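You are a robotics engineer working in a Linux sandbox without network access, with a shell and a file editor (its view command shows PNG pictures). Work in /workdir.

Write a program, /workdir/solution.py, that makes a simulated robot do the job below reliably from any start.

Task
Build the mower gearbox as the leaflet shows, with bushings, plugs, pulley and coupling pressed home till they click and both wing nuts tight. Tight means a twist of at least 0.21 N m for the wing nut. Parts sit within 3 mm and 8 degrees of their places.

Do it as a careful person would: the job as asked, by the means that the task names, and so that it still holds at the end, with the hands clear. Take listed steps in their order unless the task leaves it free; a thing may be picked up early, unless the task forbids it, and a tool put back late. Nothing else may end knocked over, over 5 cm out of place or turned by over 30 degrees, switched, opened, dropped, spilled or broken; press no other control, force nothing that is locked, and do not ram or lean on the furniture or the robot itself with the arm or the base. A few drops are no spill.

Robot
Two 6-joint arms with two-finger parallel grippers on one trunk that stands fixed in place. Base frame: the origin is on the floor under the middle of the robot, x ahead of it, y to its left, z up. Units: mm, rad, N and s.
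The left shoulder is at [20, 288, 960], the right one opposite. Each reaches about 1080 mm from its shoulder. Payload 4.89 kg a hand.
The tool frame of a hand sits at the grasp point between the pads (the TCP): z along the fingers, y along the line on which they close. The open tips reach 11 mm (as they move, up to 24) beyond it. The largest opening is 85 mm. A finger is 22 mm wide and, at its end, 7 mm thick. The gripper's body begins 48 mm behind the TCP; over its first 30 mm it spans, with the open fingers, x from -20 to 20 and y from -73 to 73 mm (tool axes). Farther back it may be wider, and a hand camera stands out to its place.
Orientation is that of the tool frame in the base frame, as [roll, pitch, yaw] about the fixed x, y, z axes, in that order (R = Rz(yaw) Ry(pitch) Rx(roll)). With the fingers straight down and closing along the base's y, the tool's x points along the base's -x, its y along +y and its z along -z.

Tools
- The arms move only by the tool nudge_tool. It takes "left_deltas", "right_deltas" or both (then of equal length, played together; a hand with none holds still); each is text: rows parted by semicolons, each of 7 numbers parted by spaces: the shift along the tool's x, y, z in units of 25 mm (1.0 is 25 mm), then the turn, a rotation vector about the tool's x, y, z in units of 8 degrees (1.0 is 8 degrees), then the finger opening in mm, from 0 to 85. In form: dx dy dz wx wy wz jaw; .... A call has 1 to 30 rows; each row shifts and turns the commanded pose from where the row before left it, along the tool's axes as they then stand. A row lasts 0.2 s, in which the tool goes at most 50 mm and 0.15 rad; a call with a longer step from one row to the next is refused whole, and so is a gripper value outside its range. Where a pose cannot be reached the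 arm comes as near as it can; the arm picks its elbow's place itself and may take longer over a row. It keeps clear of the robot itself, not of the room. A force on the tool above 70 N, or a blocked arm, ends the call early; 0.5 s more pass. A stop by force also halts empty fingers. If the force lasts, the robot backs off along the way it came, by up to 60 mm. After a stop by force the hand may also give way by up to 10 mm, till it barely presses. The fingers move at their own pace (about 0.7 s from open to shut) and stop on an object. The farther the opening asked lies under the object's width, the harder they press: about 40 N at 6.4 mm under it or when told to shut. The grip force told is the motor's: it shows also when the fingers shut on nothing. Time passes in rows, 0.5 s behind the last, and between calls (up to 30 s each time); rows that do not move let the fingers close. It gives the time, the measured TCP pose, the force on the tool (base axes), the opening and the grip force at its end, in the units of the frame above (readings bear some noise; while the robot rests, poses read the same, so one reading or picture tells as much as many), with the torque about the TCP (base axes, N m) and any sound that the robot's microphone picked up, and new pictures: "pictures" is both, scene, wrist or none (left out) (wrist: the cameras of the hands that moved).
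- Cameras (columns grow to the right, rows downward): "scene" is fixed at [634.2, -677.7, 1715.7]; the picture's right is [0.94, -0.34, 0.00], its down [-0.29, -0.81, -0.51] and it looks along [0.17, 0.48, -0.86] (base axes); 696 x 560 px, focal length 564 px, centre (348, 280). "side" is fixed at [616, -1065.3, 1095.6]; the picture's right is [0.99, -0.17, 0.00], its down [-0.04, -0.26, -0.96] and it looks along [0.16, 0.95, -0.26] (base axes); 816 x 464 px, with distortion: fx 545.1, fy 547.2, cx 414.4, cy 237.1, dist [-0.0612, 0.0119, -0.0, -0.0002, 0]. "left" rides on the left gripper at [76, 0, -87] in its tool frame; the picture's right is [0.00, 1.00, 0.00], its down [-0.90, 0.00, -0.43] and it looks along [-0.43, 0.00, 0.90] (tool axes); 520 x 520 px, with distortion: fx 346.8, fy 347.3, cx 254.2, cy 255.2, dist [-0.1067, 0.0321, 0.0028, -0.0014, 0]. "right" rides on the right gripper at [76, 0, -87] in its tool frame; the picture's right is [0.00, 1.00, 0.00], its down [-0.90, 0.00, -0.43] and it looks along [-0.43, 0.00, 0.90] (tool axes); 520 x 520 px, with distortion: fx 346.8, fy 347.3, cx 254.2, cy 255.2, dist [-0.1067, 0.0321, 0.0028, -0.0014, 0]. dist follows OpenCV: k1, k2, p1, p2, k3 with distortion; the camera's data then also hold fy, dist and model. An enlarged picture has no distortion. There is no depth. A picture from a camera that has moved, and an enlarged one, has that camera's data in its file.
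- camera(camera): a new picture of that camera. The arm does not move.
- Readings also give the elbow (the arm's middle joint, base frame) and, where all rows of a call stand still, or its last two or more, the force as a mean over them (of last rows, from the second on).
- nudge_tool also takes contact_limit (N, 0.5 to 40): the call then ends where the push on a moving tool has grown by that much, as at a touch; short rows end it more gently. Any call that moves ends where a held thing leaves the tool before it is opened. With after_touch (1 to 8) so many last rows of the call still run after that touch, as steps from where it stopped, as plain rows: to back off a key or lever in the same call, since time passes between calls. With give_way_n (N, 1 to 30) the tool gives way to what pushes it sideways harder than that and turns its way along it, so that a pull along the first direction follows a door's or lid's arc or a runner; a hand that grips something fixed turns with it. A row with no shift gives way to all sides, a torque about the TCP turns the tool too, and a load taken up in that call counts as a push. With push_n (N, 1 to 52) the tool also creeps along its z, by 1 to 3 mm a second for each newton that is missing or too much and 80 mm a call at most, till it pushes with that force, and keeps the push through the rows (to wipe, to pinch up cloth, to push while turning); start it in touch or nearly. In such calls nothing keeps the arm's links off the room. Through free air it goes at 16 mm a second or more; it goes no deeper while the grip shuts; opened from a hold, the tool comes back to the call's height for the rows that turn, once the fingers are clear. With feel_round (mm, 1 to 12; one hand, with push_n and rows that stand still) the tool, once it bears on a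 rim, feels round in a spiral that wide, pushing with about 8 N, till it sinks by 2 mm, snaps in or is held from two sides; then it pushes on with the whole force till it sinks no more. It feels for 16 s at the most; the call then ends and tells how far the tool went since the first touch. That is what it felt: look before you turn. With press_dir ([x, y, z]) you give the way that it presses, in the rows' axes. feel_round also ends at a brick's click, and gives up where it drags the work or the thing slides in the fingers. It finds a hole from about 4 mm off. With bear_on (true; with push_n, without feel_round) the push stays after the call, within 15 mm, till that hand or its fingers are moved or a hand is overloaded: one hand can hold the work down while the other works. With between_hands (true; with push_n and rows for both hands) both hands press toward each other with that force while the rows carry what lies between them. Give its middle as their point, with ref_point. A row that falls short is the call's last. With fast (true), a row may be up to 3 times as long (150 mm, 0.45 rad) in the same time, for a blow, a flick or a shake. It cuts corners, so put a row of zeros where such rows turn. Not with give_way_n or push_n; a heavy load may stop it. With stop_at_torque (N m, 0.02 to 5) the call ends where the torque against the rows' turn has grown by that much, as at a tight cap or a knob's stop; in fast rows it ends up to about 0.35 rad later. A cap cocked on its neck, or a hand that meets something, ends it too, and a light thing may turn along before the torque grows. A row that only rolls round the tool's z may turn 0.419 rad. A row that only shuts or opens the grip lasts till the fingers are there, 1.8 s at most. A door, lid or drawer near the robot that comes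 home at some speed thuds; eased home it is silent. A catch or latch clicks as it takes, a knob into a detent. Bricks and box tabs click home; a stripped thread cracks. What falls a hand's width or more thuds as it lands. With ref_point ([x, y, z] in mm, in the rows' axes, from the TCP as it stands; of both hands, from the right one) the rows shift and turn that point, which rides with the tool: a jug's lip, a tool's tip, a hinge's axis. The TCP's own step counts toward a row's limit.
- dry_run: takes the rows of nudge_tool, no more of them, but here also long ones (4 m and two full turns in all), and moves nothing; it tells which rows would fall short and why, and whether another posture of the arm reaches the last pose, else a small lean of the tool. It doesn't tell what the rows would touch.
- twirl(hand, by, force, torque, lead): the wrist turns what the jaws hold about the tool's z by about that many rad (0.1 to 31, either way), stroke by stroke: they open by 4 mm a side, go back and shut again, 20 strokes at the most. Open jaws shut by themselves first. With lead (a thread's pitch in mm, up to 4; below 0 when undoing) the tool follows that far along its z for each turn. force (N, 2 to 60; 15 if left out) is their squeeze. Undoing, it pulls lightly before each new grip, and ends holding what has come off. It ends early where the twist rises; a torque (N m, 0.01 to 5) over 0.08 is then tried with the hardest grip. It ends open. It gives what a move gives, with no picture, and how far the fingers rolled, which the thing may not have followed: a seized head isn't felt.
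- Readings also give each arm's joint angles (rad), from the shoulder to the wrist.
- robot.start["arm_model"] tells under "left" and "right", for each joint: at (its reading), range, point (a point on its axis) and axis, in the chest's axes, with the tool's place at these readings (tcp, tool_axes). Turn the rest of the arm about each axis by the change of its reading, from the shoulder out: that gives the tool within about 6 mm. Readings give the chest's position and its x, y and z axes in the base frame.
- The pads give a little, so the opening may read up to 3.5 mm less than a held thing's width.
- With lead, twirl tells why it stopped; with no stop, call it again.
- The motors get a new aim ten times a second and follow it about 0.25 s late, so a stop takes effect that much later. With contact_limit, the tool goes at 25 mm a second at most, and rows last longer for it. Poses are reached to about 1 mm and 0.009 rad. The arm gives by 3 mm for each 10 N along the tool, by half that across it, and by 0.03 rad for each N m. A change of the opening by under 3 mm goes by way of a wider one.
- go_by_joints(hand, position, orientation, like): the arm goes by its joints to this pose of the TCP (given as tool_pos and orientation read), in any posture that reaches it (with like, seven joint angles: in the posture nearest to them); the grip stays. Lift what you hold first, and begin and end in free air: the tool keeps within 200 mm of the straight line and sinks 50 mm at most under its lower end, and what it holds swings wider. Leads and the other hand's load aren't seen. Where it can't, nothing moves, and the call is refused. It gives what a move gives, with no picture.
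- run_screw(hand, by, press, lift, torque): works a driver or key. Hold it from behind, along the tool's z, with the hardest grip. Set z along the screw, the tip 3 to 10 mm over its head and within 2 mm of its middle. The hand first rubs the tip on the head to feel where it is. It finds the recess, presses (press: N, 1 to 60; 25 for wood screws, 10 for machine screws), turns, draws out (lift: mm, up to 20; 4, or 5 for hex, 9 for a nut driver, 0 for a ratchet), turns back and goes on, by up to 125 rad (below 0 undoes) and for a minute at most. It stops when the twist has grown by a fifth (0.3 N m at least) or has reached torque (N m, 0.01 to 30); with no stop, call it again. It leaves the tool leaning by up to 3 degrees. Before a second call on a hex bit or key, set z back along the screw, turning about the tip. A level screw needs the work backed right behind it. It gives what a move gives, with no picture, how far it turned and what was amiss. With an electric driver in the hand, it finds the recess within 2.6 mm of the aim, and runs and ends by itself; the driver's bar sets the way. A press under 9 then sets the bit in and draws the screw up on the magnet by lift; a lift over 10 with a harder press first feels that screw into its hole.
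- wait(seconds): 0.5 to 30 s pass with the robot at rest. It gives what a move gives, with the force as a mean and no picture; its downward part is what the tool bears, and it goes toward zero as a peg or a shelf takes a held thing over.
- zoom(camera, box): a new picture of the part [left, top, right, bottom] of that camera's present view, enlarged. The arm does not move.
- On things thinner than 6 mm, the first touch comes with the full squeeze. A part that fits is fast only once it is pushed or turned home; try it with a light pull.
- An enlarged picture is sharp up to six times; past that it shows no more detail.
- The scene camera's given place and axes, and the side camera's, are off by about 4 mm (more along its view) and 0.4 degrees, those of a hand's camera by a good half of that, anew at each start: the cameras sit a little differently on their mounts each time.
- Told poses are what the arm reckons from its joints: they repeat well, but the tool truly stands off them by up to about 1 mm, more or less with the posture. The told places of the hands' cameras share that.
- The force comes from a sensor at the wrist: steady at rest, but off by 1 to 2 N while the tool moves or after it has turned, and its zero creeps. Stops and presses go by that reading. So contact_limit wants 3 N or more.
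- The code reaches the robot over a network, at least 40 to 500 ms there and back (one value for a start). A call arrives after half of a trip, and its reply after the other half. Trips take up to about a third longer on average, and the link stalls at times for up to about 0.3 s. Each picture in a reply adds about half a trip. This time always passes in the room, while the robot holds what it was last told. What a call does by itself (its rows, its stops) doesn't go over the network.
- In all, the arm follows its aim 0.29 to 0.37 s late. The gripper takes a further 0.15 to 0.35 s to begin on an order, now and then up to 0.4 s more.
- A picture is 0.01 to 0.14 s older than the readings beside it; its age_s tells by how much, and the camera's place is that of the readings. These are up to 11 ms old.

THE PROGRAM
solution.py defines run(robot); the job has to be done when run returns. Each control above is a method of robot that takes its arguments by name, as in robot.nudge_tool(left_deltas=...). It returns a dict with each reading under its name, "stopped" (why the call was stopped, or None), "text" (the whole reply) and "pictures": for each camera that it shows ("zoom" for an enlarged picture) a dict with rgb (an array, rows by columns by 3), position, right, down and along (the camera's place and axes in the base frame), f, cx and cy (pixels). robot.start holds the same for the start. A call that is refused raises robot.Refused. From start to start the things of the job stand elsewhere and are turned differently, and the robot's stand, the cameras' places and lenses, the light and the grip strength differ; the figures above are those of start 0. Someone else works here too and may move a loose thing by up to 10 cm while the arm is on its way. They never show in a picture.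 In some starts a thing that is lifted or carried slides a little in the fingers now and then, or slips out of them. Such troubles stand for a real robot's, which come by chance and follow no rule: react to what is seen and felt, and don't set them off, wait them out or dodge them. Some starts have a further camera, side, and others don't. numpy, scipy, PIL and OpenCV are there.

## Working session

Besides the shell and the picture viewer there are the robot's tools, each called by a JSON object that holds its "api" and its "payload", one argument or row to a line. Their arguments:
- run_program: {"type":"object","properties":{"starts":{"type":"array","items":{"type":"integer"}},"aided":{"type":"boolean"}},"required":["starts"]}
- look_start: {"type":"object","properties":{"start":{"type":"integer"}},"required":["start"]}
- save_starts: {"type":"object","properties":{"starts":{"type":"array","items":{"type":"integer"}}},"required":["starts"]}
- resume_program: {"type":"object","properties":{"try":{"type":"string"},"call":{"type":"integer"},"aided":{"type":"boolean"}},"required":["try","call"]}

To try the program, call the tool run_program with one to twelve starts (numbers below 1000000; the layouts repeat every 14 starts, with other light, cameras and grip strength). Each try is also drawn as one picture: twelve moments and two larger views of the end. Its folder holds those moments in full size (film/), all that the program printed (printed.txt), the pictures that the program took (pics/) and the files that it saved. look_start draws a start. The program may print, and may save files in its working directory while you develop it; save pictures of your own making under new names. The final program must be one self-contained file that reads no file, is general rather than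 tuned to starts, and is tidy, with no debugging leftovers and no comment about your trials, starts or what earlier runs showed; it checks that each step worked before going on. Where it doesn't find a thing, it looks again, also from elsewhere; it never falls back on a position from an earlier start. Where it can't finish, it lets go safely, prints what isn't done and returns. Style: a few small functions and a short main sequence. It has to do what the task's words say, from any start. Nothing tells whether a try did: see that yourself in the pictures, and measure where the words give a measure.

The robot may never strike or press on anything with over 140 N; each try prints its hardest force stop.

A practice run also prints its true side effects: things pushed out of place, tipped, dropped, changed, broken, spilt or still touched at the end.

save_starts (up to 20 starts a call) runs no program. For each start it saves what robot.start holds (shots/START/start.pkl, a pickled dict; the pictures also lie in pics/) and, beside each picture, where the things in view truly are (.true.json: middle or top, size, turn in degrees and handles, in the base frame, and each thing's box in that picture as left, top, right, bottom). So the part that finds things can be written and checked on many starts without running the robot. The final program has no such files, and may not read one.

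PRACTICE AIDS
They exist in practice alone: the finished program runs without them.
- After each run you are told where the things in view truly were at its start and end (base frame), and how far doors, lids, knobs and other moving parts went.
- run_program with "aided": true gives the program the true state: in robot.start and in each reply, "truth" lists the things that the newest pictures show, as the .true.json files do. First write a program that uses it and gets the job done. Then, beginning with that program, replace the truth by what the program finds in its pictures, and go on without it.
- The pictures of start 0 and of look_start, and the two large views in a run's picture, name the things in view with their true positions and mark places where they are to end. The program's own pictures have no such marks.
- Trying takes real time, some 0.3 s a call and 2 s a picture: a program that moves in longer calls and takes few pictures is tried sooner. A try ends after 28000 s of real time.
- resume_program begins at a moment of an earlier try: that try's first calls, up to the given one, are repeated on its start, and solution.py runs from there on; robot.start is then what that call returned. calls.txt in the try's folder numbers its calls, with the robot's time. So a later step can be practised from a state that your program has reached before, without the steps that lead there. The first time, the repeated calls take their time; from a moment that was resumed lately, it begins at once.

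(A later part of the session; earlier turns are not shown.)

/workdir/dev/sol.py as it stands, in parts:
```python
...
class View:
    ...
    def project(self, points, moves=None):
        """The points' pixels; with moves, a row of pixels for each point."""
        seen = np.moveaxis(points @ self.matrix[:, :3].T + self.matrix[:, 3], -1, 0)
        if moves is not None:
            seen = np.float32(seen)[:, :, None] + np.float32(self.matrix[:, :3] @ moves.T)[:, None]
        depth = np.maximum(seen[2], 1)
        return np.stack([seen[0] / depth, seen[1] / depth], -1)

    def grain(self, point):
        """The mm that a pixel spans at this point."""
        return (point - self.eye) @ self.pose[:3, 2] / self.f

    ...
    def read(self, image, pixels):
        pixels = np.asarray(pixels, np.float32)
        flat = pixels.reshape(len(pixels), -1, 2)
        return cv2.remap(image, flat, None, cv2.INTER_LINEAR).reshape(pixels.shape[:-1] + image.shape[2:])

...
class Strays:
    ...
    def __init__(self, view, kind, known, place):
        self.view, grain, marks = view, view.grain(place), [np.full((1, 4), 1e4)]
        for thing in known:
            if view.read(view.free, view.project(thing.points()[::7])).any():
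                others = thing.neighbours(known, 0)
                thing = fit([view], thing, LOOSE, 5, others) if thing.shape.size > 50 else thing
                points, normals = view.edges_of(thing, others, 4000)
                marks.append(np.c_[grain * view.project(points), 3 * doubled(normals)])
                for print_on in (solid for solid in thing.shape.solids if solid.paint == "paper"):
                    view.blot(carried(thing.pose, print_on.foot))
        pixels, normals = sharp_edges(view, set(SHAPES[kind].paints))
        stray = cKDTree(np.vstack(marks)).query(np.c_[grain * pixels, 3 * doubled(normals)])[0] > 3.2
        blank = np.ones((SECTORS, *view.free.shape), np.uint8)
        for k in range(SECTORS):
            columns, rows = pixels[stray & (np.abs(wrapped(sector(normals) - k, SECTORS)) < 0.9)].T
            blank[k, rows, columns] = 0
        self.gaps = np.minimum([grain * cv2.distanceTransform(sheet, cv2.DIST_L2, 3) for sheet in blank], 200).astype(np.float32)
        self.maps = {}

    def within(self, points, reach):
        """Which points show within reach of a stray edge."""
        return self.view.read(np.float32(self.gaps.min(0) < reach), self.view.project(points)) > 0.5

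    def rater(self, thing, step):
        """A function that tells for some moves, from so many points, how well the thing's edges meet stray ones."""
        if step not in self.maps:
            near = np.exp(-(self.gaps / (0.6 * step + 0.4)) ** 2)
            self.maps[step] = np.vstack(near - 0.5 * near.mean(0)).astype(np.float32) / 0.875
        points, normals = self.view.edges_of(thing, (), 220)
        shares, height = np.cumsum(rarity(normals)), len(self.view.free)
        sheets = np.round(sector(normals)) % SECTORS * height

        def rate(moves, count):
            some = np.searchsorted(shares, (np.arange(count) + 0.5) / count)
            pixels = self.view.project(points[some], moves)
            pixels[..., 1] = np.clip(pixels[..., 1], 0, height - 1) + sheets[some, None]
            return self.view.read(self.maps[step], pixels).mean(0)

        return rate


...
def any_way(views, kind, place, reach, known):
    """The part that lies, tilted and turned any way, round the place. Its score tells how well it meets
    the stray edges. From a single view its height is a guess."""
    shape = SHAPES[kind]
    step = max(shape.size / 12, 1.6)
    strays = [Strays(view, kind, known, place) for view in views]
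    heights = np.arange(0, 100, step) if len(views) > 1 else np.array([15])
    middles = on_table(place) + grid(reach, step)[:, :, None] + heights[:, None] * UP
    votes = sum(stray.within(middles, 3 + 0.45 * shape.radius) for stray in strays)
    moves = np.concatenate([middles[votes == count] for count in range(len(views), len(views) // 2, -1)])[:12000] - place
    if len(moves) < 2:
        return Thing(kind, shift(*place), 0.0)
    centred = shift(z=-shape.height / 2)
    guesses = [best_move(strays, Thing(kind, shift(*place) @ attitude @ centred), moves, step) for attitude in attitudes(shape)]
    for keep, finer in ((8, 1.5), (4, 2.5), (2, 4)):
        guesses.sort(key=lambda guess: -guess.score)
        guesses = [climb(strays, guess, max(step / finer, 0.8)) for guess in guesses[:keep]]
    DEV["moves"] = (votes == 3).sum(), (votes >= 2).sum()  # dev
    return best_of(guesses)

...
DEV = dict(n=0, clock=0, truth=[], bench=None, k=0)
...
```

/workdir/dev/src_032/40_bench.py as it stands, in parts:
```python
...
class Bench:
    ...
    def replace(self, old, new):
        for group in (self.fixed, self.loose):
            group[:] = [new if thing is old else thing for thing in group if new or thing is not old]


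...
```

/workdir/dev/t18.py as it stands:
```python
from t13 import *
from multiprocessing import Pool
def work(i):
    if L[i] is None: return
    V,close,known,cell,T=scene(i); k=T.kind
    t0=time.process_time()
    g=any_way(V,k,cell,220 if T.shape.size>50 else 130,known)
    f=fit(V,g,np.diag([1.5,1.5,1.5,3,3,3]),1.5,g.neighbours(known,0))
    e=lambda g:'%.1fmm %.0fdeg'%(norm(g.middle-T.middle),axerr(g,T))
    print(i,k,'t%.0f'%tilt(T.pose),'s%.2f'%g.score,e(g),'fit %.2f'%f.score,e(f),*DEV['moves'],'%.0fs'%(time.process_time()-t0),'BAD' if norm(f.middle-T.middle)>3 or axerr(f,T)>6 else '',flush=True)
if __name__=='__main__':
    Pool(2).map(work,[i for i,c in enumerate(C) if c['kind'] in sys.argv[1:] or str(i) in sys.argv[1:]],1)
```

```bash
cd /workdir/dev; export OMP_NUM_THREADS=1 OPENBLAS_NUM_THREADS=1; python3 - <<'E'
p='/workdir/dev/src/25_fallen.py'; s=open(p).read()
a=s.index('    def within'); b=s.index('    def rater')
s=s[:a]+'''    def crowding(self, points, shape):
        """From 0 to 1, whether there are enough stray edges round each point for the shape to lie there."""
        width = int(1.5 * shape.size / self.grain)
        length = cv2.boxFilter(np.float32(self.gaps.min(0) == 0), -1, (width, width), normalize=False) * self.grain
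        close = self.gaps.min(0) < 3 + 0.45 * shape.radius
        return self.view.read(np.float32(np.tanh(length / shape.size / 5) * close), self.view.project(points))

'''+s[b:]
s=s.replace("        self.view, grain, marks = view, view.grain(place), [np.full((1, 4), 1e4)]","        self.view, self.grain = view, view.grain(place)\n        grain, marks = self.grain, [np.full((1, 4), 1e4)]")
a=s.index('    votes = sum'); b=s.index('    if len(moves) < 2')
s=s[:a]+'''    votes = np.mean([stray.crowding(middles, shape) for stray in strays], axis=0).ravel()
    moves = middles.reshape(-1, 3)[np.argsort(-votes)[:min((votes > 0.4).sum(), 20000)]] - place
'''+s[b:]
s=s.replace("(votes == 3).sum(), (votes >= 2).sum()","(votes > 0.4).sum(), (votes > votes[norm(middles.reshape(-1, 3) - DEV.get('T', 0), axis=1).argmin()]).sum(), round(votes[norm(middles.reshape(-1, 3) - DEV.get('T', 0), axis=1).argmin()] * 100)")
open(p,'w').write(s)
E
sed -i "s/    t0=time.process_time()/    t0=time.process_time(); DEV['T']=T.middle/" t18.py
cat src/[0-9]*.py > sol.py; time python3 t18.py pin pinion output gear | sort -k2,2 -k1,1n | paste - -
```

```text
1 gear t7 s0.47 0.8mm 1deg fit 0.61 0.2mm 0deg 50318 226 100 12s 	5 gear t0 s0.46 1.0mm 2deg fit 0.60 0.1mm 0deg 121200 253 100 9s 
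8 gear t0 s0.49 0.9mm 1deg fit 0.60 0.3mm 0deg 48860 145 100 10s 	13 gear t0 s0.47 11.6mm 177deg fit 0.50 11.3mm 180deg 60286 79 100 11s BAD
17 gear t0 s0.47 11.1mm 179deg fit 0.56 11.2mm 180deg 40099 125 100 10s BAD	28 gear t0 s0.42 0.9mm 2deg fit 0.40 0.2mm 0deg 99706 30 100 8s 
34 gear t0 s0.40 71.9mm 177deg fit 0.45 72.5mm 179deg 80568 834 99 9s BAD	43 gear t62 s0.43 0.8mm 2deg fit 0.55 0.1mm 0deg 59698 250 100 8s 
44 gear t180 s0.47 0.7mm 2deg fit 0.57 0.1mm 0deg 82723 34231 80 9s 	49 gear t0 s0.53 0.5mm 1deg fit 0.61 0.3mm 0deg 49289 94 100 9s 
50 gear t0 s0.40 0.6mm 2deg fit 0.38 0.4mm 0deg 37218 19 100 8s 	56 gear t0 s0.40 10.2mm 178deg fit 0.49 11.3mm 180deg 41253 259 100 9s BAD
61 gear t0 s0.40 0.9mm 0deg fit 0.50 0.4mm 0deg 96868 4547 100 9s 	2 output t38 s0.45 0.5mm 0deg fit 0.55 0.2mm 0deg 31342 1 99 11s 
10 output t62 s0.48 0.5mm 1deg fit 0.52 0.2mm 0deg 25779 75 100 11s 	19 output t93 s0.49 0.2mm 0deg fit 0.50 0.2mm 0deg 27129 297 100 10s 
26 output t61 s0.58 0.8mm 0deg fit 0.57 0.2mm 0deg 23524 50 100 9s 	37 output t62 s0.44 0.2mm 1deg fit 0.43 0.2mm 0deg 14977 41 100 11s 
42 output t0 s0.47 0.4mm 2deg fit 0.60 0.1mm 0deg 28047 0 100 9s 	52 output t95 s0.42 0.7mm 2deg fit 0.53 0.2mm 0deg 26057 47 100 9s 
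60 output t62 s0.47 0.7mm 0deg fit 0.53 0.8mm 0deg 32116 512 100 7s 	0 pin t90 s0.46 1.5mm 5deg fit 0.50 0.9mm 3deg 7282 210 90 7s 
4 pin t90 s0.48 1.7mm 7deg fit 0.47 2.6mm 4deg 25374 156 98 6s 	9 pin t30 s0.34 0.6mm 1deg fit 0.63 0.2mm 0deg 14692 71 95 5s 
12 pin t0 s0.57 0.6mm 0deg fit 0.64 0.1mm 0deg 18806 3988 77 7s 	18 pin t31 s0.38 36.0mm 30deg fit 0.45 36.0mm 30deg 20895 5440 98 7s BAD
21 pin t30 s0.42 1.3mm 2deg fit 0.65 0.1mm 0deg 37166 14144 81 5s 	25 pin t92 s0.45 2.0mm 4deg fit 0.50 2.1mm 3deg 20357 959 88 5s 
27 pin t91 s0.48 0.9mm 3deg fit 0.52 1.0mm 3deg 13095 262 95 5s 	33 pin t30 s0.40 46.1mm 35deg fit 0.41 45.8mm 35deg 21357 6749 97 6s BAD
36 pin t90 s0.42 1.6mm 5deg fit 0.46 1.2mm 4deg 32180 6318 96 6s 	40 pin t90 s0.57 1.0mm 0deg fit 0.69 0.2mm 0deg 11100 1382 91 4s 
41 pin t0 s0.46 0.6mm 0deg fit 0.54 0.7mm 0deg 12634 122 74 5s 	48 pin t31 s0.50 3.9mm 7deg fit 0.63 3.7mm 6deg 4964 441 76 4s BAD
53 pin t90 s0.52 0.6mm 0deg fit 0.61 0.4mm 0deg 23354 5559 97 6s 	57 pin t91 s0.48 0.5mm 1deg fit 0.54 0.2mm 1deg 9010 115 100 5s 
58 pin t90 s0.35 2.2mm 2deg fit 0.56 2.3mm 1deg 18886 195 92 6s 	20 pinion t86 s0.39 0.5mm 2deg fit 0.47 0.2mm 0deg 21796 197 100 9s 
35 pinion t95 s0.39 0.6mm 1deg fit 0.52 0.1mm 0deg 10863 124 99 9s 	45 pinion t142 s0.40 1.1mm 1deg fit 0.48 0.4mm 0deg 28954 877 99 9s 
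51 pinion t104 s0.53 0.2mm 1deg fit 0.54 0.2mm 0deg 18383 60 100 9s 	59 pinion t103 s0.30 2.7mm 4deg fit 0.40 2.5mm 4deg 20315 810 90 10s 
real	2m55.920s
user	5m18.022s
sys	0m19.597s
```

```bash
cd /workdir/dev; ls -la . src; wc -l src/*; cat build.sh
```

```text
.:
total 376
drwxr-xr-x 6 agent agent  4096 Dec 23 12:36 .
drwxr-xr-x 8 agent agent  4096 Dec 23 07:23 ..
-rw-r--r-- 1 agent agent 12984 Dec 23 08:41 BIG.pkl
-rw-r--r-- 1 agent agent   773 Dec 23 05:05 C.pkl
-rw-r--r-- 1 agent agent   278 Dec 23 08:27 M0.pkl
drwxr-xr-x 2 agent agent  4096 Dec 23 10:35 __pycache__
-rwxr-xr-x 1 agent agent   153 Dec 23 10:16 brief.sh
-rwxr-xr-x 1 agent agent   112 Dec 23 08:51 build.sh
-rw-r--r-- 1 agent agent  1160 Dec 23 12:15 cases.py
-rw-r--r-- 1 agent agent  2159 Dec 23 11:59 collect.py
-rw-r--r-- 1 agent agent  1373 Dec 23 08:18 d1.py
-rw-r--r-- 1 agent agent  1888 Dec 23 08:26 data.py
-rw-r--r-- 1 agent agent   325 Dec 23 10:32 dbg.py
-rw-r--r-- 1 agent agent   525 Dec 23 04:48 e1.py
-rw-r--r-- 1 agent agent  2783 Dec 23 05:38 e10.py
-rw-r--r-- 1 agent agent   611 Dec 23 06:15 e11.py
-rw-r--r-- 1 agent agent   751 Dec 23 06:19 e12.py
-rw-r--r-- 1 agent agent   771 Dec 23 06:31 e13.py
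-rw-r--r-- 1 agent agent  1408 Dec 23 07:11 e14.py
-rw-r--r-- 1 agent agent  2163 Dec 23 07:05 e15.py
-rw-r--r-- 1 agent agent  1347 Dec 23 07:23 e16.py
-rw-r--r-- 1 agent agent  1760 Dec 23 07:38 e17.py
-rw-r--r-- 1 agent agent  1045 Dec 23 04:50 e2.py
-rw-r--r-- 1 agent agent  2000 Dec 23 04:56 e3.py
-rw-r--r-- 1 agent agent  1030 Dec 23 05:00 e4.py
-rw-r--r-- 1 agent agent  1075 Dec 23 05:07 e5.py
-rw-r--r-- 1 agent agent   850 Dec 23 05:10 e6.py
-rw-r--r-- 1 agent agent   340 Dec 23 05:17 e7.py
-rw-r--r-- 1 agent agent   735 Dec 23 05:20 e8.py
-rw-r--r-- 1 agent agent  2460 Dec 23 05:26 e9.py
-rw-r--r-- 1 agent agent   738 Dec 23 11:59 inject.py
-rw-r--r-- 1 agent agent  1403 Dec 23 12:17 label.py
-rw-r--r-- 1 agent agent 11346 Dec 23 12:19 labels.pkl
-rw-r--r-- 1 agent agent  6288 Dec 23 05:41 lib0.py
-rw-r--r-- 1 agent agent  2962 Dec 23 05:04 meas.py
-rw-r--r-- 1 agent agent  7471 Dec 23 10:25 mock.py
-rw-r--r-- 1 agent agent   635 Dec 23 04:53 mont.py
-rw-r--r-- 1 agent agent  1911 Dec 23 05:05 prof.py
-rw-r--r-- 1 agent agent   822 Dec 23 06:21 show.py
-rw-r--r-- 1 agent agent 92062 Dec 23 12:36 sol.py
drwxr-xr-x 2 agent agent  4096 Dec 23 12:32 src
drwxr-xr-x 2 agent agent  4096 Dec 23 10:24 src_032
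drwxr-xr-x 2 agent agent  4096 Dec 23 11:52 src_033
-rw-r--r-- 1 agent agent  3658 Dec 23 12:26 stray.py
-rw-r--r-- 1 agent agent   979 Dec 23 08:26 t1.py
-rw-r--r-- 1 agent agent  1216 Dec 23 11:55 t10.py
-rw-r--r-- 1 agent agent   729 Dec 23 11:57 t11.py
-rw-r--r-- 1 agent agent  1325 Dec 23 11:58 t12.py
-rw-r--r-- 1 agent agent  1324 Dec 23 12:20 t13.py
-rw-r--r-- 1 agent agent  1672 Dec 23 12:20 t14.py
-rw-r--r-- 1 agent agent   418 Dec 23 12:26 t15.py
-rw-r--r-- 1 agent agent   717 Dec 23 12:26 t16.py
-rw-r--r-- 1 agent agent  1724 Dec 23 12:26 t17.py
-rw-r--r-- 1 agent agent   713 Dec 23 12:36 t18.py
-rw-r--r-- 1 agent agent  3142 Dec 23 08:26 t2.py
-rw-r--r-- 1 agent agent   681 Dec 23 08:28 t3.py
-rw-r--r-- 1 agent agent  1579 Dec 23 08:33 t4.py
-rw-r--r-- 1 agent agent  1344 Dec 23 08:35 t5.py
-rw-r--r-- 1 agent agent  1619 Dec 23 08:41 t6.py
-rw-r--r-- 1 agent agent  1778 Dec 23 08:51 t7.py
-rw-r--r-- 1 agent agent   500 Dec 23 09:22 t8.py
-rw-r--r-- 1 agent agent  1418 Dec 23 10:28 t9.py
-rw-r--r-- 1 agent agent  1751 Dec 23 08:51 view.py

src:
total 116
drwxr-xr-x 2 agent agent  4096 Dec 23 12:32 .
drwxr-xr-x 6 agent agent  4096 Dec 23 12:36 ..
-rw-r--r-- 1 agent agent  2301 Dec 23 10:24 00_head.py
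-rw-r--r-- 1 agent agent 14345 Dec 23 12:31 10_shapes.py
-rw-r--r-- 1 agent agent 16434 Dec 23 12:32 20_vision.py
-rw-r--r-- 1 agent agent  6852 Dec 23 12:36 25_fallen.py
-rw-r--r-- 1 agent agent 10916 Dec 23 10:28 30_arm.py
-rw-r--r-- 1 agent agent  9290 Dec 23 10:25 40_bench.py
-rw-r--r-- 1 agent agent  8957 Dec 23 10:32 50_plan.py
-rw-r--r-- 1 agent agent 20348 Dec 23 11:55 60_work.py
-rw-r--r-- 1 agent agent  2619 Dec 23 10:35 90_dev.py
   86 src/00_head.py
  275 src/10_shapes.py
  317 src/20_vision.py
  125 src/25_fallen.py
  223 src/30_arm.py
  189 src/40_bench.py
  165 src/50_plan.py
  430 src/60_work.py
   64 src/90_dev.py
 1874 total
#!/bin/sh
cd /workdir/dev; cat src/[0-9]*.py > sol.py; python3 -m py_compile sol.py && cp sol.py ../solution.py
zoom replies have NO tool readings. ALWAYS smoke-test on 1 start before a 12-batch (each batch costs 13k+ tokens)
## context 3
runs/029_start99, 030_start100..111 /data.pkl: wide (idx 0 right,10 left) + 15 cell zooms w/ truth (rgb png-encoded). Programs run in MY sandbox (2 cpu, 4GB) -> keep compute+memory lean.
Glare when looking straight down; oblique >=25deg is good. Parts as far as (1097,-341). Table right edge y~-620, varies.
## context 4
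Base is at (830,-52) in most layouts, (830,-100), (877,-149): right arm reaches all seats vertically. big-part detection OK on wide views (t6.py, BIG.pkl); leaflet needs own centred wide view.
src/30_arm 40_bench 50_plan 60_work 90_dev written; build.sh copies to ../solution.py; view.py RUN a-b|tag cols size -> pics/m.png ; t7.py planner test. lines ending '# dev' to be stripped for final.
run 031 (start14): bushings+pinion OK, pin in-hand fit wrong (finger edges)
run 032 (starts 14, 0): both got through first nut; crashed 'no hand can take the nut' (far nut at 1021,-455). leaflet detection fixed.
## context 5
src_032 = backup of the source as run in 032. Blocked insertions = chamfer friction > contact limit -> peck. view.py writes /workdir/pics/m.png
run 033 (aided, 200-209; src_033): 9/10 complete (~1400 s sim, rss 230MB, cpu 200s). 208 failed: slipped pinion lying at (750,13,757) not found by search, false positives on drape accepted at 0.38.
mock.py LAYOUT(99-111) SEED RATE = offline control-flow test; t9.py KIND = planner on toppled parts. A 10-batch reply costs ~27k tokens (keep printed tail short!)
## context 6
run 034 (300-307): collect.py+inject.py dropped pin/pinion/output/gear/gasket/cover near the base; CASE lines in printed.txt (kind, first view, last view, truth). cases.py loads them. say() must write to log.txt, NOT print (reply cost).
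```

```bash
cd /workdir/dev/src; cat 00_head.py 10_shapes.py
```

```text
"""Builds the mower gearbox as its leaflet shows.

Every thing on the bench has a solid model. The hand cameras find and measure the things by
matching the models' edges and colours. A planner picks a grip that reaches both the part and
its seat; parts that lie too far off or have toppled are set down nearer, or upright, first.
Lengths are in mm, angles in degrees, and poses are 4 x 4 matrices in the base frame.
"""
import contextlib
import functools
import itertools
import re
from collections import Counter, namedtuple

import cv2
import numpy as np
from numpy.linalg import inv, norm
from scipy.ndimage import maximum_filter1d, minimum_filter
from scipy.spatial import cKDTree
from scipy.spatial.transform import Rotation

cv2.setNumThreads(1)

TABLE = 740.0
UP = np.array([0.0, 0.0, 1.0])


class Trouble(Exception):
    """The job cannot be finished."""


class Mishap(Trouble):
    """Something went wrong that is worth another try."""


class Lost(Mishap):
    """The part has left the fingers."""

    def __init__(self, part):
        super().__init__(f"the {part.kind} has left the fingers")
        self.part = part


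# ---------------------------------------------------------------- poses

def shift(x=0.0, y=0.0, z=0.0):
    pose = np.eye(4)
    pose[:3, 3] = x, y, z
    return pose


def turn(x=0.0, y=0.0, z=0.0):
    """The pose turned by this rotation vector."""
    pose = np.eye(4)
    pose[:3, :3] = cv2.Rodrigues(np.radians([x, y, z]))[0]
    return pose


def turn_between(a, b):
    """The rotation vector that takes pose a's axes to pose b's."""
    return Rotation.from_matrix(b[:3, :3] @ a[:3, :3].T).as_rotvec(degrees=True)


def nudged(pose, move=(0, 0, 0), spin=(0, 0, 0)):
    """The pose moved, and turned about its own origin, along the base's axes."""
    return shift(*(pose[:3, 3] + move)) @ turn(*spin) @ shift(*-pose[:3, 3]) @ pose


def carried(pose, points):
    return points @ pose[:3, :3].T + pose[:3, 3]


def heading(vector):
    return np.degrees(np.arctan2(vector[1], vector[0]))


def tilt(pose):
    return np.degrees(np.arccos(np.clip(pose[2, 2], -1, 1)))


def wrapped(angle, period=360.0):
    return (angle + period / 2) % period - period / 2


def unit(vectors):
    return vectors / np.maximum(norm(vectors, axis=-1, keepdims=True), 1e-9)


# ---------------------------------------------------------------- shapes

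def ring(radius, stretch=0.0):
    """A circle, or two half circles whose middles lie at +-stretch along x."""
    a = np.radians(np.arange(3.75, 360, 7.5))
    return np.c_[radius * np.cos(a) + stretch * np.sign(np.cos(a)), radius * np.sin(a)]


def box(x, y):
    return np.array([[x, y], [-x, y], [-x, -y], [x, -y]], float)


def cog(teeth, flank, phase=0.0):
    """A wheel with a tooth at the phase; the flank lists (radius, half width) from the root out."""
    tooth = [(r, -w, 0) for r, w in flank] + [(r, w, 0) for r, w in flank[::-1]]
    return np.vstack([carried(turn(z=phase + 360 * k / teeth), np.array(tooth, float))[:, :2]
                      for k in range(teeth)])


def along(outline, spacing):
    """Evenly spaced points on a closed outline, and its direction at each."""
    closed = np.vstack([outline, outline[:1]])
    sides = np.diff(closed, axis=0)
    run = np.r_[0, np.cumsum(norm(sides, axis=1))]
    count = max(16, int(run[-1] / spacing))
    at = (np.arange(count) + 0.37) * run[-1] / count
    side = np.searchsorted(run, at) - 1
    return closed[side] + unit(sides)[side] * (at - run[side])[:, None], unit(sides)[side]


class Solid:
    """A prism or frustum over a star-shaped outline; without paint it is a cavity."""

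    def __init__(self, paint, outline, low, high, taper=1.0, at=np.eye(4)):
        self.paint, self.outline, self.low, self.high = paint, outline, low, high
        self.taper, self.at, self.back = taper, at, inv(at)
        rim = along(outline, np.abs(outline).max() / 200)[0]
        self.radii = np.interp(np.linspace(-np.pi, np.pi, 1441), np.arctan2(rim[:, 1], rim[:, 0]),
                               norm(rim, axis=1), period=2 * np.pi)
        self.extent = self.radii.max() * max(taper, 1) + 0.2
        self.foot = self.level(outline, low)
        self.rise = self.level(outline, high) - self.foot
        self.normals = np.cross(np.roll(self.foot, -1, 0) - self.foot, self.rise)

    def level(self, flat, z):
        """Points of the outline's plane as they lie at height z."""
        return carried(self.at, np.c_[flat * self.scale(z), np.full(len(flat), z)])

    def scale(self, z):
        return 1 + (self.taper - 1) * (z - self.low) / (self.high - self.low)

    def holds(self, points):
        """The indices of the points that lie inside."""
        z = points @ self.back[2, :3] + self.back[2, 3]
        near = np.flatnonzero((z > self.low) & (z <= self.high))
        x, y, z = carried(self.back, points[near]).T
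        r = np.hypot(x, y)
        keep = r < self.extent
        rim = self.radii[((np.arctan2(y[keep], x[keep]) + np.pi) * (720 / np.pi) + 0.5).astype(int)]
        return near[keep][r[keep] < rim * self.scale(z[keep]) + (-0.06 if self.paint else 0.06)]


def lathe(paint, *profile, at=np.eye(4)):
    """The solids of a turned piece with this rising profile of (radius, height)."""
    return [Solid(paint, ring(r0), z0, z1, r1 / r0, at)
            for (r0, z0), (r1, z1) in zip(profile, profile[1:]) if z1 > z0]


class Shape:
    """Solids laid together in order, with points on their edges and their skin."""

    def __init__(self, solids, spacing, symmetry=0, two_way=False):
        self.solids, self.spacing, self.symmetry, self.two_way = solids, spacing, symmetry, two_way
        self.edges, self.tangents = self.find_edges()
        self.skin, self.paints = self.find_skin()
        self.hull = np.vstack([self.edges, self.skin])
        self.bounds = np.stack([self.hull.min(0), self.hull.max(0)])
        self.height = self.bounds[1, 2]
        self.radius = norm(self.hull[:, :2], axis=1).max()
        self.size = norm(self.hull - UP * self.height / 2, axis=1).max()

    def filled(self, points):
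        flat = points.reshape(-1, 3)
        inside = np.zeros(len(flat), bool)
        for solid in self.solids:
            inside[solid.holds(flat)] = solid.paint is not None
        return inside.reshape(points.shape[:-1])

    def creased(self, points, tangents):
        """Which points lie on an edge of the whole shape, not buried and not on a flat."""
        across = unit(np.cross(tangents, [0.267, 0.535, 0.802]))
        a = np.radians(np.arange(0, 360, 15))[:, None, None]
        count = self.filled(points + 0.45 * (np.cos(a) * across + np.sin(a) * np.cross(tangents, across))).sum(0)
        return (count > 1) & (count < 23) & (np.abs(count - 11.5) > 1.5)

    def find_edges(self):
        points, tangents = [], []
        levels = {z for solid in self.solids for z in (solid.low, solid.high)}
        for solid in self.solids:
            flat, way = along(solid.outline, self.spacing)
            for z in sorted(z for z in levels if solid.low <= z <= solid.high):
                points.append(solid.level(flat, z))
                tangents.append(way @ solid.at[:3, :2].T)
        points, tangents = np.vstack(points), np.vstack(tangents)
        keep = np.flatnonzero(self.creased(points, tangents))
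        keep = np.delete(keep, cKDTree(points[keep]).query_pairs(0.3 * self.spacing, output_type="ndarray")[:, 1])
        return points[keep], tangents[keep]

    def find_skin(self):
        points, paints = [], []
        step = 2 * self.spacing
        for solid in (s for s in self.solids if s.paint):
            rings = max(1, int(solid.radii.min() / step))
            found = [solid.level(along(solid.outline * (k + 0.6) / rings, step)[0], z)
                     for k in range(rings) for z in (solid.low, solid.high)]
            rings = max(1, int((solid.high - solid.low) / step))
            found += [solid.level(along(solid.outline, step)[0], solid.low + (solid.high - solid.low) * (k + 0.5) / rings)
                      for k in range(rings)]
            points += found
            paints += [solid.paint] * sum(map(len, found))
        points = np.vstack(points)
        count = self.filled(points + 0.3 * np.vstack([np.eye(3), -np.eye(3)])[:, None]).sum(0)
        keep = (count > 0) & (count < 6)
        return points[keep], np.array(paints)[keep]

    def stances(self):
        """The poses in which it can rest on a flat at height zero, the upright one first."""
        cells = np.stack(np.meshgrid(*np.linspace(*self.bounds, 25).T), -1)
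        centre = cells[self.filled(cells)].mean(0)
        rolls = np.arange(0, 180, 3) if self.symmetry == 180 else [0]
        turns = np.array([[turn(y=tip) @ turn(z=roll) for roll in rolls] for tip in range(1, 101 if self.two_way else 181)])
        heights = (turns[..., 2, :3] @ (centre - self.edges).T).max(-1)
        rests = (heights <= minimum_filter(heights, (25, 9), mode=("nearest", "wrap")))
        rests[:15], rests[179:, 1:] = False, False
        return [np.eye(4)] + [shift(z=-carried(pose, self.hull)[:, 2].min()) @ pose for pose in turns[rests]]

    def contours(self, eye):
        """Points and directions of the lines where the sides turn away from the eye."""
        points, tangents = [np.zeros((0, 3))], [np.zeros((0, 3))]
        for solid in self.solids:
            count = int((solid.high - solid.low) / self.spacing)
            if count and solid.paint:
                facing = (solid.normals * (eye - solid.foot)).sum(1) > 0
                turns = facing != np.roll(facing, 1)
                parts = (np.arange(count)[:, None, None] + 0.5) / count
                points.append((solid.foot[turns] + parts * solid.rise[turns]).reshape(-1, 3))
                tangents.append(np.tile(unit(solid.rise[turns]), (count, 1)))
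        return np.vstack(points), np.vstack(tangents)

    def hides(self, points, eye):
        """Which points the shape covers as seen from the eye."""
        ways = unit(eye - points)
        crossings = (self.bounds[:, None] - points) / (ways + 1e-9)
        enter, leave = np.maximum(crossings.min(0).max(1), 0), crossings.max(0).min(1)
        hidden = np.zeros(len(points), bool)
        for steps in (np.array([0.6, 1.1, 1.8, 3.0]), np.arange(4.5, 120, 2.0)):
            depth = enter + steps[:, None]
            step, ray = np.nonzero((depth < leave) & ~hidden)
            hidden[ray[self.filled(points[ray] + depth[step, ray, None] * ways[ray])]] = True
        return hidden


PITCH, STUD = 40.5, 40.2
SMALL_FLANK = ((11.9, 1.5), (14.4, 1.75), (15.8, 1.4), (17.4, 0.65))
BIG_FLANK = ((21.9, 1.6), (24.4, 1.8), (25.8, 1.45), (27.35, 0.8))
WING = np.array([(6.5, 2), (14, 7.5), (16, 14), (13, 19), (8.5, 18), (5.5, 9.5)]) - (10.5, 11)
HOLES = [shift(PITCH * (k - 1.5)) for k in range(4)]
STUDS = [shift(0, STUD * side) for side in (-1, 1)]
RACK_HOLES = [shift(x) for x in (-91, -15.5, 46, 90)]


def rod(length):
    return lathe("steel", (3.5, 0), (5, 1.5), (5, length - 1.5), (3.5, length))


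def bore(radius, low, high, at=np.eye(4)):
    return [Solid(None, ring(radius), low, high, at=at)]


def at_each(places, make):
    return [solid for place in places for solid in make(place)]


def make_shapes():
    small, big, long = cog(12, SMALL_FLANK), cog(20, BIG_FLANK, 9), 1.5 * PITCH
    corners = [shift(x, y) for x, y in box(115, 58)]
    slope = shift(z=2) @ turn(y=-59.5)
    panels = [slope @ shift(50.5 + 87 * row, 101.3 * (column - 1.5)) for row in range(3) for column in range(4)]
    return {
        "bushing": Shape(lathe("copper", (8.2, 0), (8.9, 0.7), (8.9, 18), (11.2, 18), (12, 18.8), (12, 20.2), (11.2, 21))
                         + lathe(None, (5.15, -1), (5.15, 20), (6.1, 21.01)), 1.2),
        "plug": Shape(lathe("red", (5.4, 0), (5.4, 6), (8, 6), (8, 13.1), (6.5, 14.6)), 1.0),
        "spacer": Shape(lathe("blue", (8.4, 0), (8.95, 0.6), (8.95, 10.4), (8.4, 11))
                        + lathe(None, (5.3, -1), (5.3, 10.4), (5.9, 11.01)), 1.0, two_way=True),
        "pulley": Shape(lathe("black", (25, 0), (25, 2.5), (17, 7), (17, 11), (25, 15.5), (25, 18),
                              (11, 18), (11, 25.5), (9.5, 27)) + bore(5.1, -1, 20), 2.0),
        "coupling": Shape(lathe("yellow", (13, 0), (13, 22)) + bore(5.1, -1, 20)
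                          + [Solid("yellow", cog(6, ((6.4, 3.2), (9.0, 1.5), (10.0, 0.5))), 22, 31)], 1.3, 60),
        "nut": Shape(lathe("brass", (7, 0), (7, 9)) + bore(3.3, -1, 10)
                     + [Solid("brass", WING, -2.2, 2.2, at=turn(z=z) @ shift(10.5, 0, 11) @ turn(x=90))
                        for z in (0, 180)], 1.0, 180),
        "pin": Shape(rod(66), 1.5, two_way=True),
        "gear": Shape([Solid("cream", big, 0, 10), Solid("cream", small, 10, 21)] + bore(5.3, -1, 22), 1.7, 90),
        "pinion": Shape(rod(83) + [Solid("grey", small, 21, 31)], 1.7, 30),
        "output": Shape(rod(83) + lathe("steel", (9, 21), (9, 42)) + [Solid("black", big, 42, 52)], 1.7, 18),
        "gasket": Shape([Solid("green", ring(41.2, long), 0, 1.5), Solid(None, ring(31.5, long), -1, 2)]
                        + at_each(STUDS, lambda at: lathe("green", (9, 0), (9, 1.5), at=at) + bore(3.5, -1, 2, at)),
                        2.5, 180, two_way=True),
        "cover": Shape([Solid("grey", ring(41.2, long), 0, 3), Solid("grey", ring(35.1, long), 3, 34),
                        Solid("grey", ring(11, PITCH / 2), 34, 48)]
                       + at_each(STUDS, lambda at: lathe("grey", (9, 0), (9, 34), at=at) + bore(3.3, -1, 35, at))
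                       + [Solid(None, ring(31.5, long), -1, 31)]
                       + at_each(HOLES, lambda at: bore(5.4, -1, 49, at)), 3.0, 180),
        "base": Shape([Solid("slate", box(125, 68), 0, 8), Solid("grey", ring(41.2, long), 8, 40),
                       Solid(None, ring(31.5, long), 34, 41), Solid("yellow", box(7.5, 26), 8, 8.4, at=shift(-114)),
                       Solid("paper", box(42.3, 6), 8, 8.4, at=shift(0, -58.5))]
                      + at_each(STUDS, lambda at: lathe("grey", (9, 8), (9, 40), (3, 40), (3, 91), at=at))
                      + at_each(HOLES, lambda at: bore(9.1, 16, 35, at))
                      + at_each(corners, lambda at: lathe("steel", (5, 8), (5, 11), at=at)), 3.0, 360),
        "rack": Shape([Solid("wood", box(110.5, 32), 0, 18)]
                      + at_each(RACK_HOLES, lambda at: bore(5.3, 6, 19, at)), 3.0, 360),
        "stand": Shape([Solid("wood", box(55, 8.5), 0, 10)]
                       + [Solid("wood", box(7, 53.5), 0, 14, at=shift(x)) for x in (-61.5, 61.5)], 3.0, 180),
        "leaflet": Shape([Solid("paper", box(150, 210), -2, 0, at=slope @ shift(150))]
                         + at_each(panels, lambda at: [Solid("paper", box(43.1, 50.2), 0, 1, at=at)])
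                         + [Solid("slate", box(24.3, 44.8), 1, 2, at=slope @ shift(44.3, -153.3))], 6.0, 360),
    }


SHAPES = make_shapes()


class Thing:
    """Something on the bench: its kind, its pose and how well it matched the picture."""

    def __init__(self, kind, pose, score=1.0):
        self.kind, self.pose, self.score = kind, pose, score
        self.shape = SHAPES[kind]

    @property
    def middle(self):
        return carried(self.pose, UP * self.shape.height / 2)

    @property
    def period(self):
        """The turn about the vertical after which it looks the same."""
        return self.shape.symmetry if abs(self.pose[2, 2]) > 0.995 else 360

    @property
    def span(self):
        """How far it reaches from the vertical through its middle."""
        return norm((self.points() - self.middle)[:, :2], axis=1).max()

    def points(self):
        return carried(self.pose, self.shape.hull)

    def moved(self, move=(0, 0, 0), spin=(0, 0, 0), score=None):
        """The thing moved, and turned about its middle."""
        pose = shift(*(self.middle + move)) @ turn(*spin) @ shift(*-self.middle) @ self.pose
        return Thing(self.kind, pose, self.score if score is None else score)

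    def hides(self, points, eye):
        back = inv(self.pose)
        return self.shape.hides(carried(back, points), carried(back, eye))

    def neighbours(self, things, gap=60.0):
        return [other for other in things if other is not self
                and norm((other.middle - self.middle)[:2]) < self.shape.size + other.shape.size + gap]

    def behind(self, other, eye):
        """Whether the other thing covers most of this one."""
        return bool(self.neighbours([other], 150)) and other.hides(self.points()[spread(len(self.shape.hull), 20)], eye).mean() > 0.6
```

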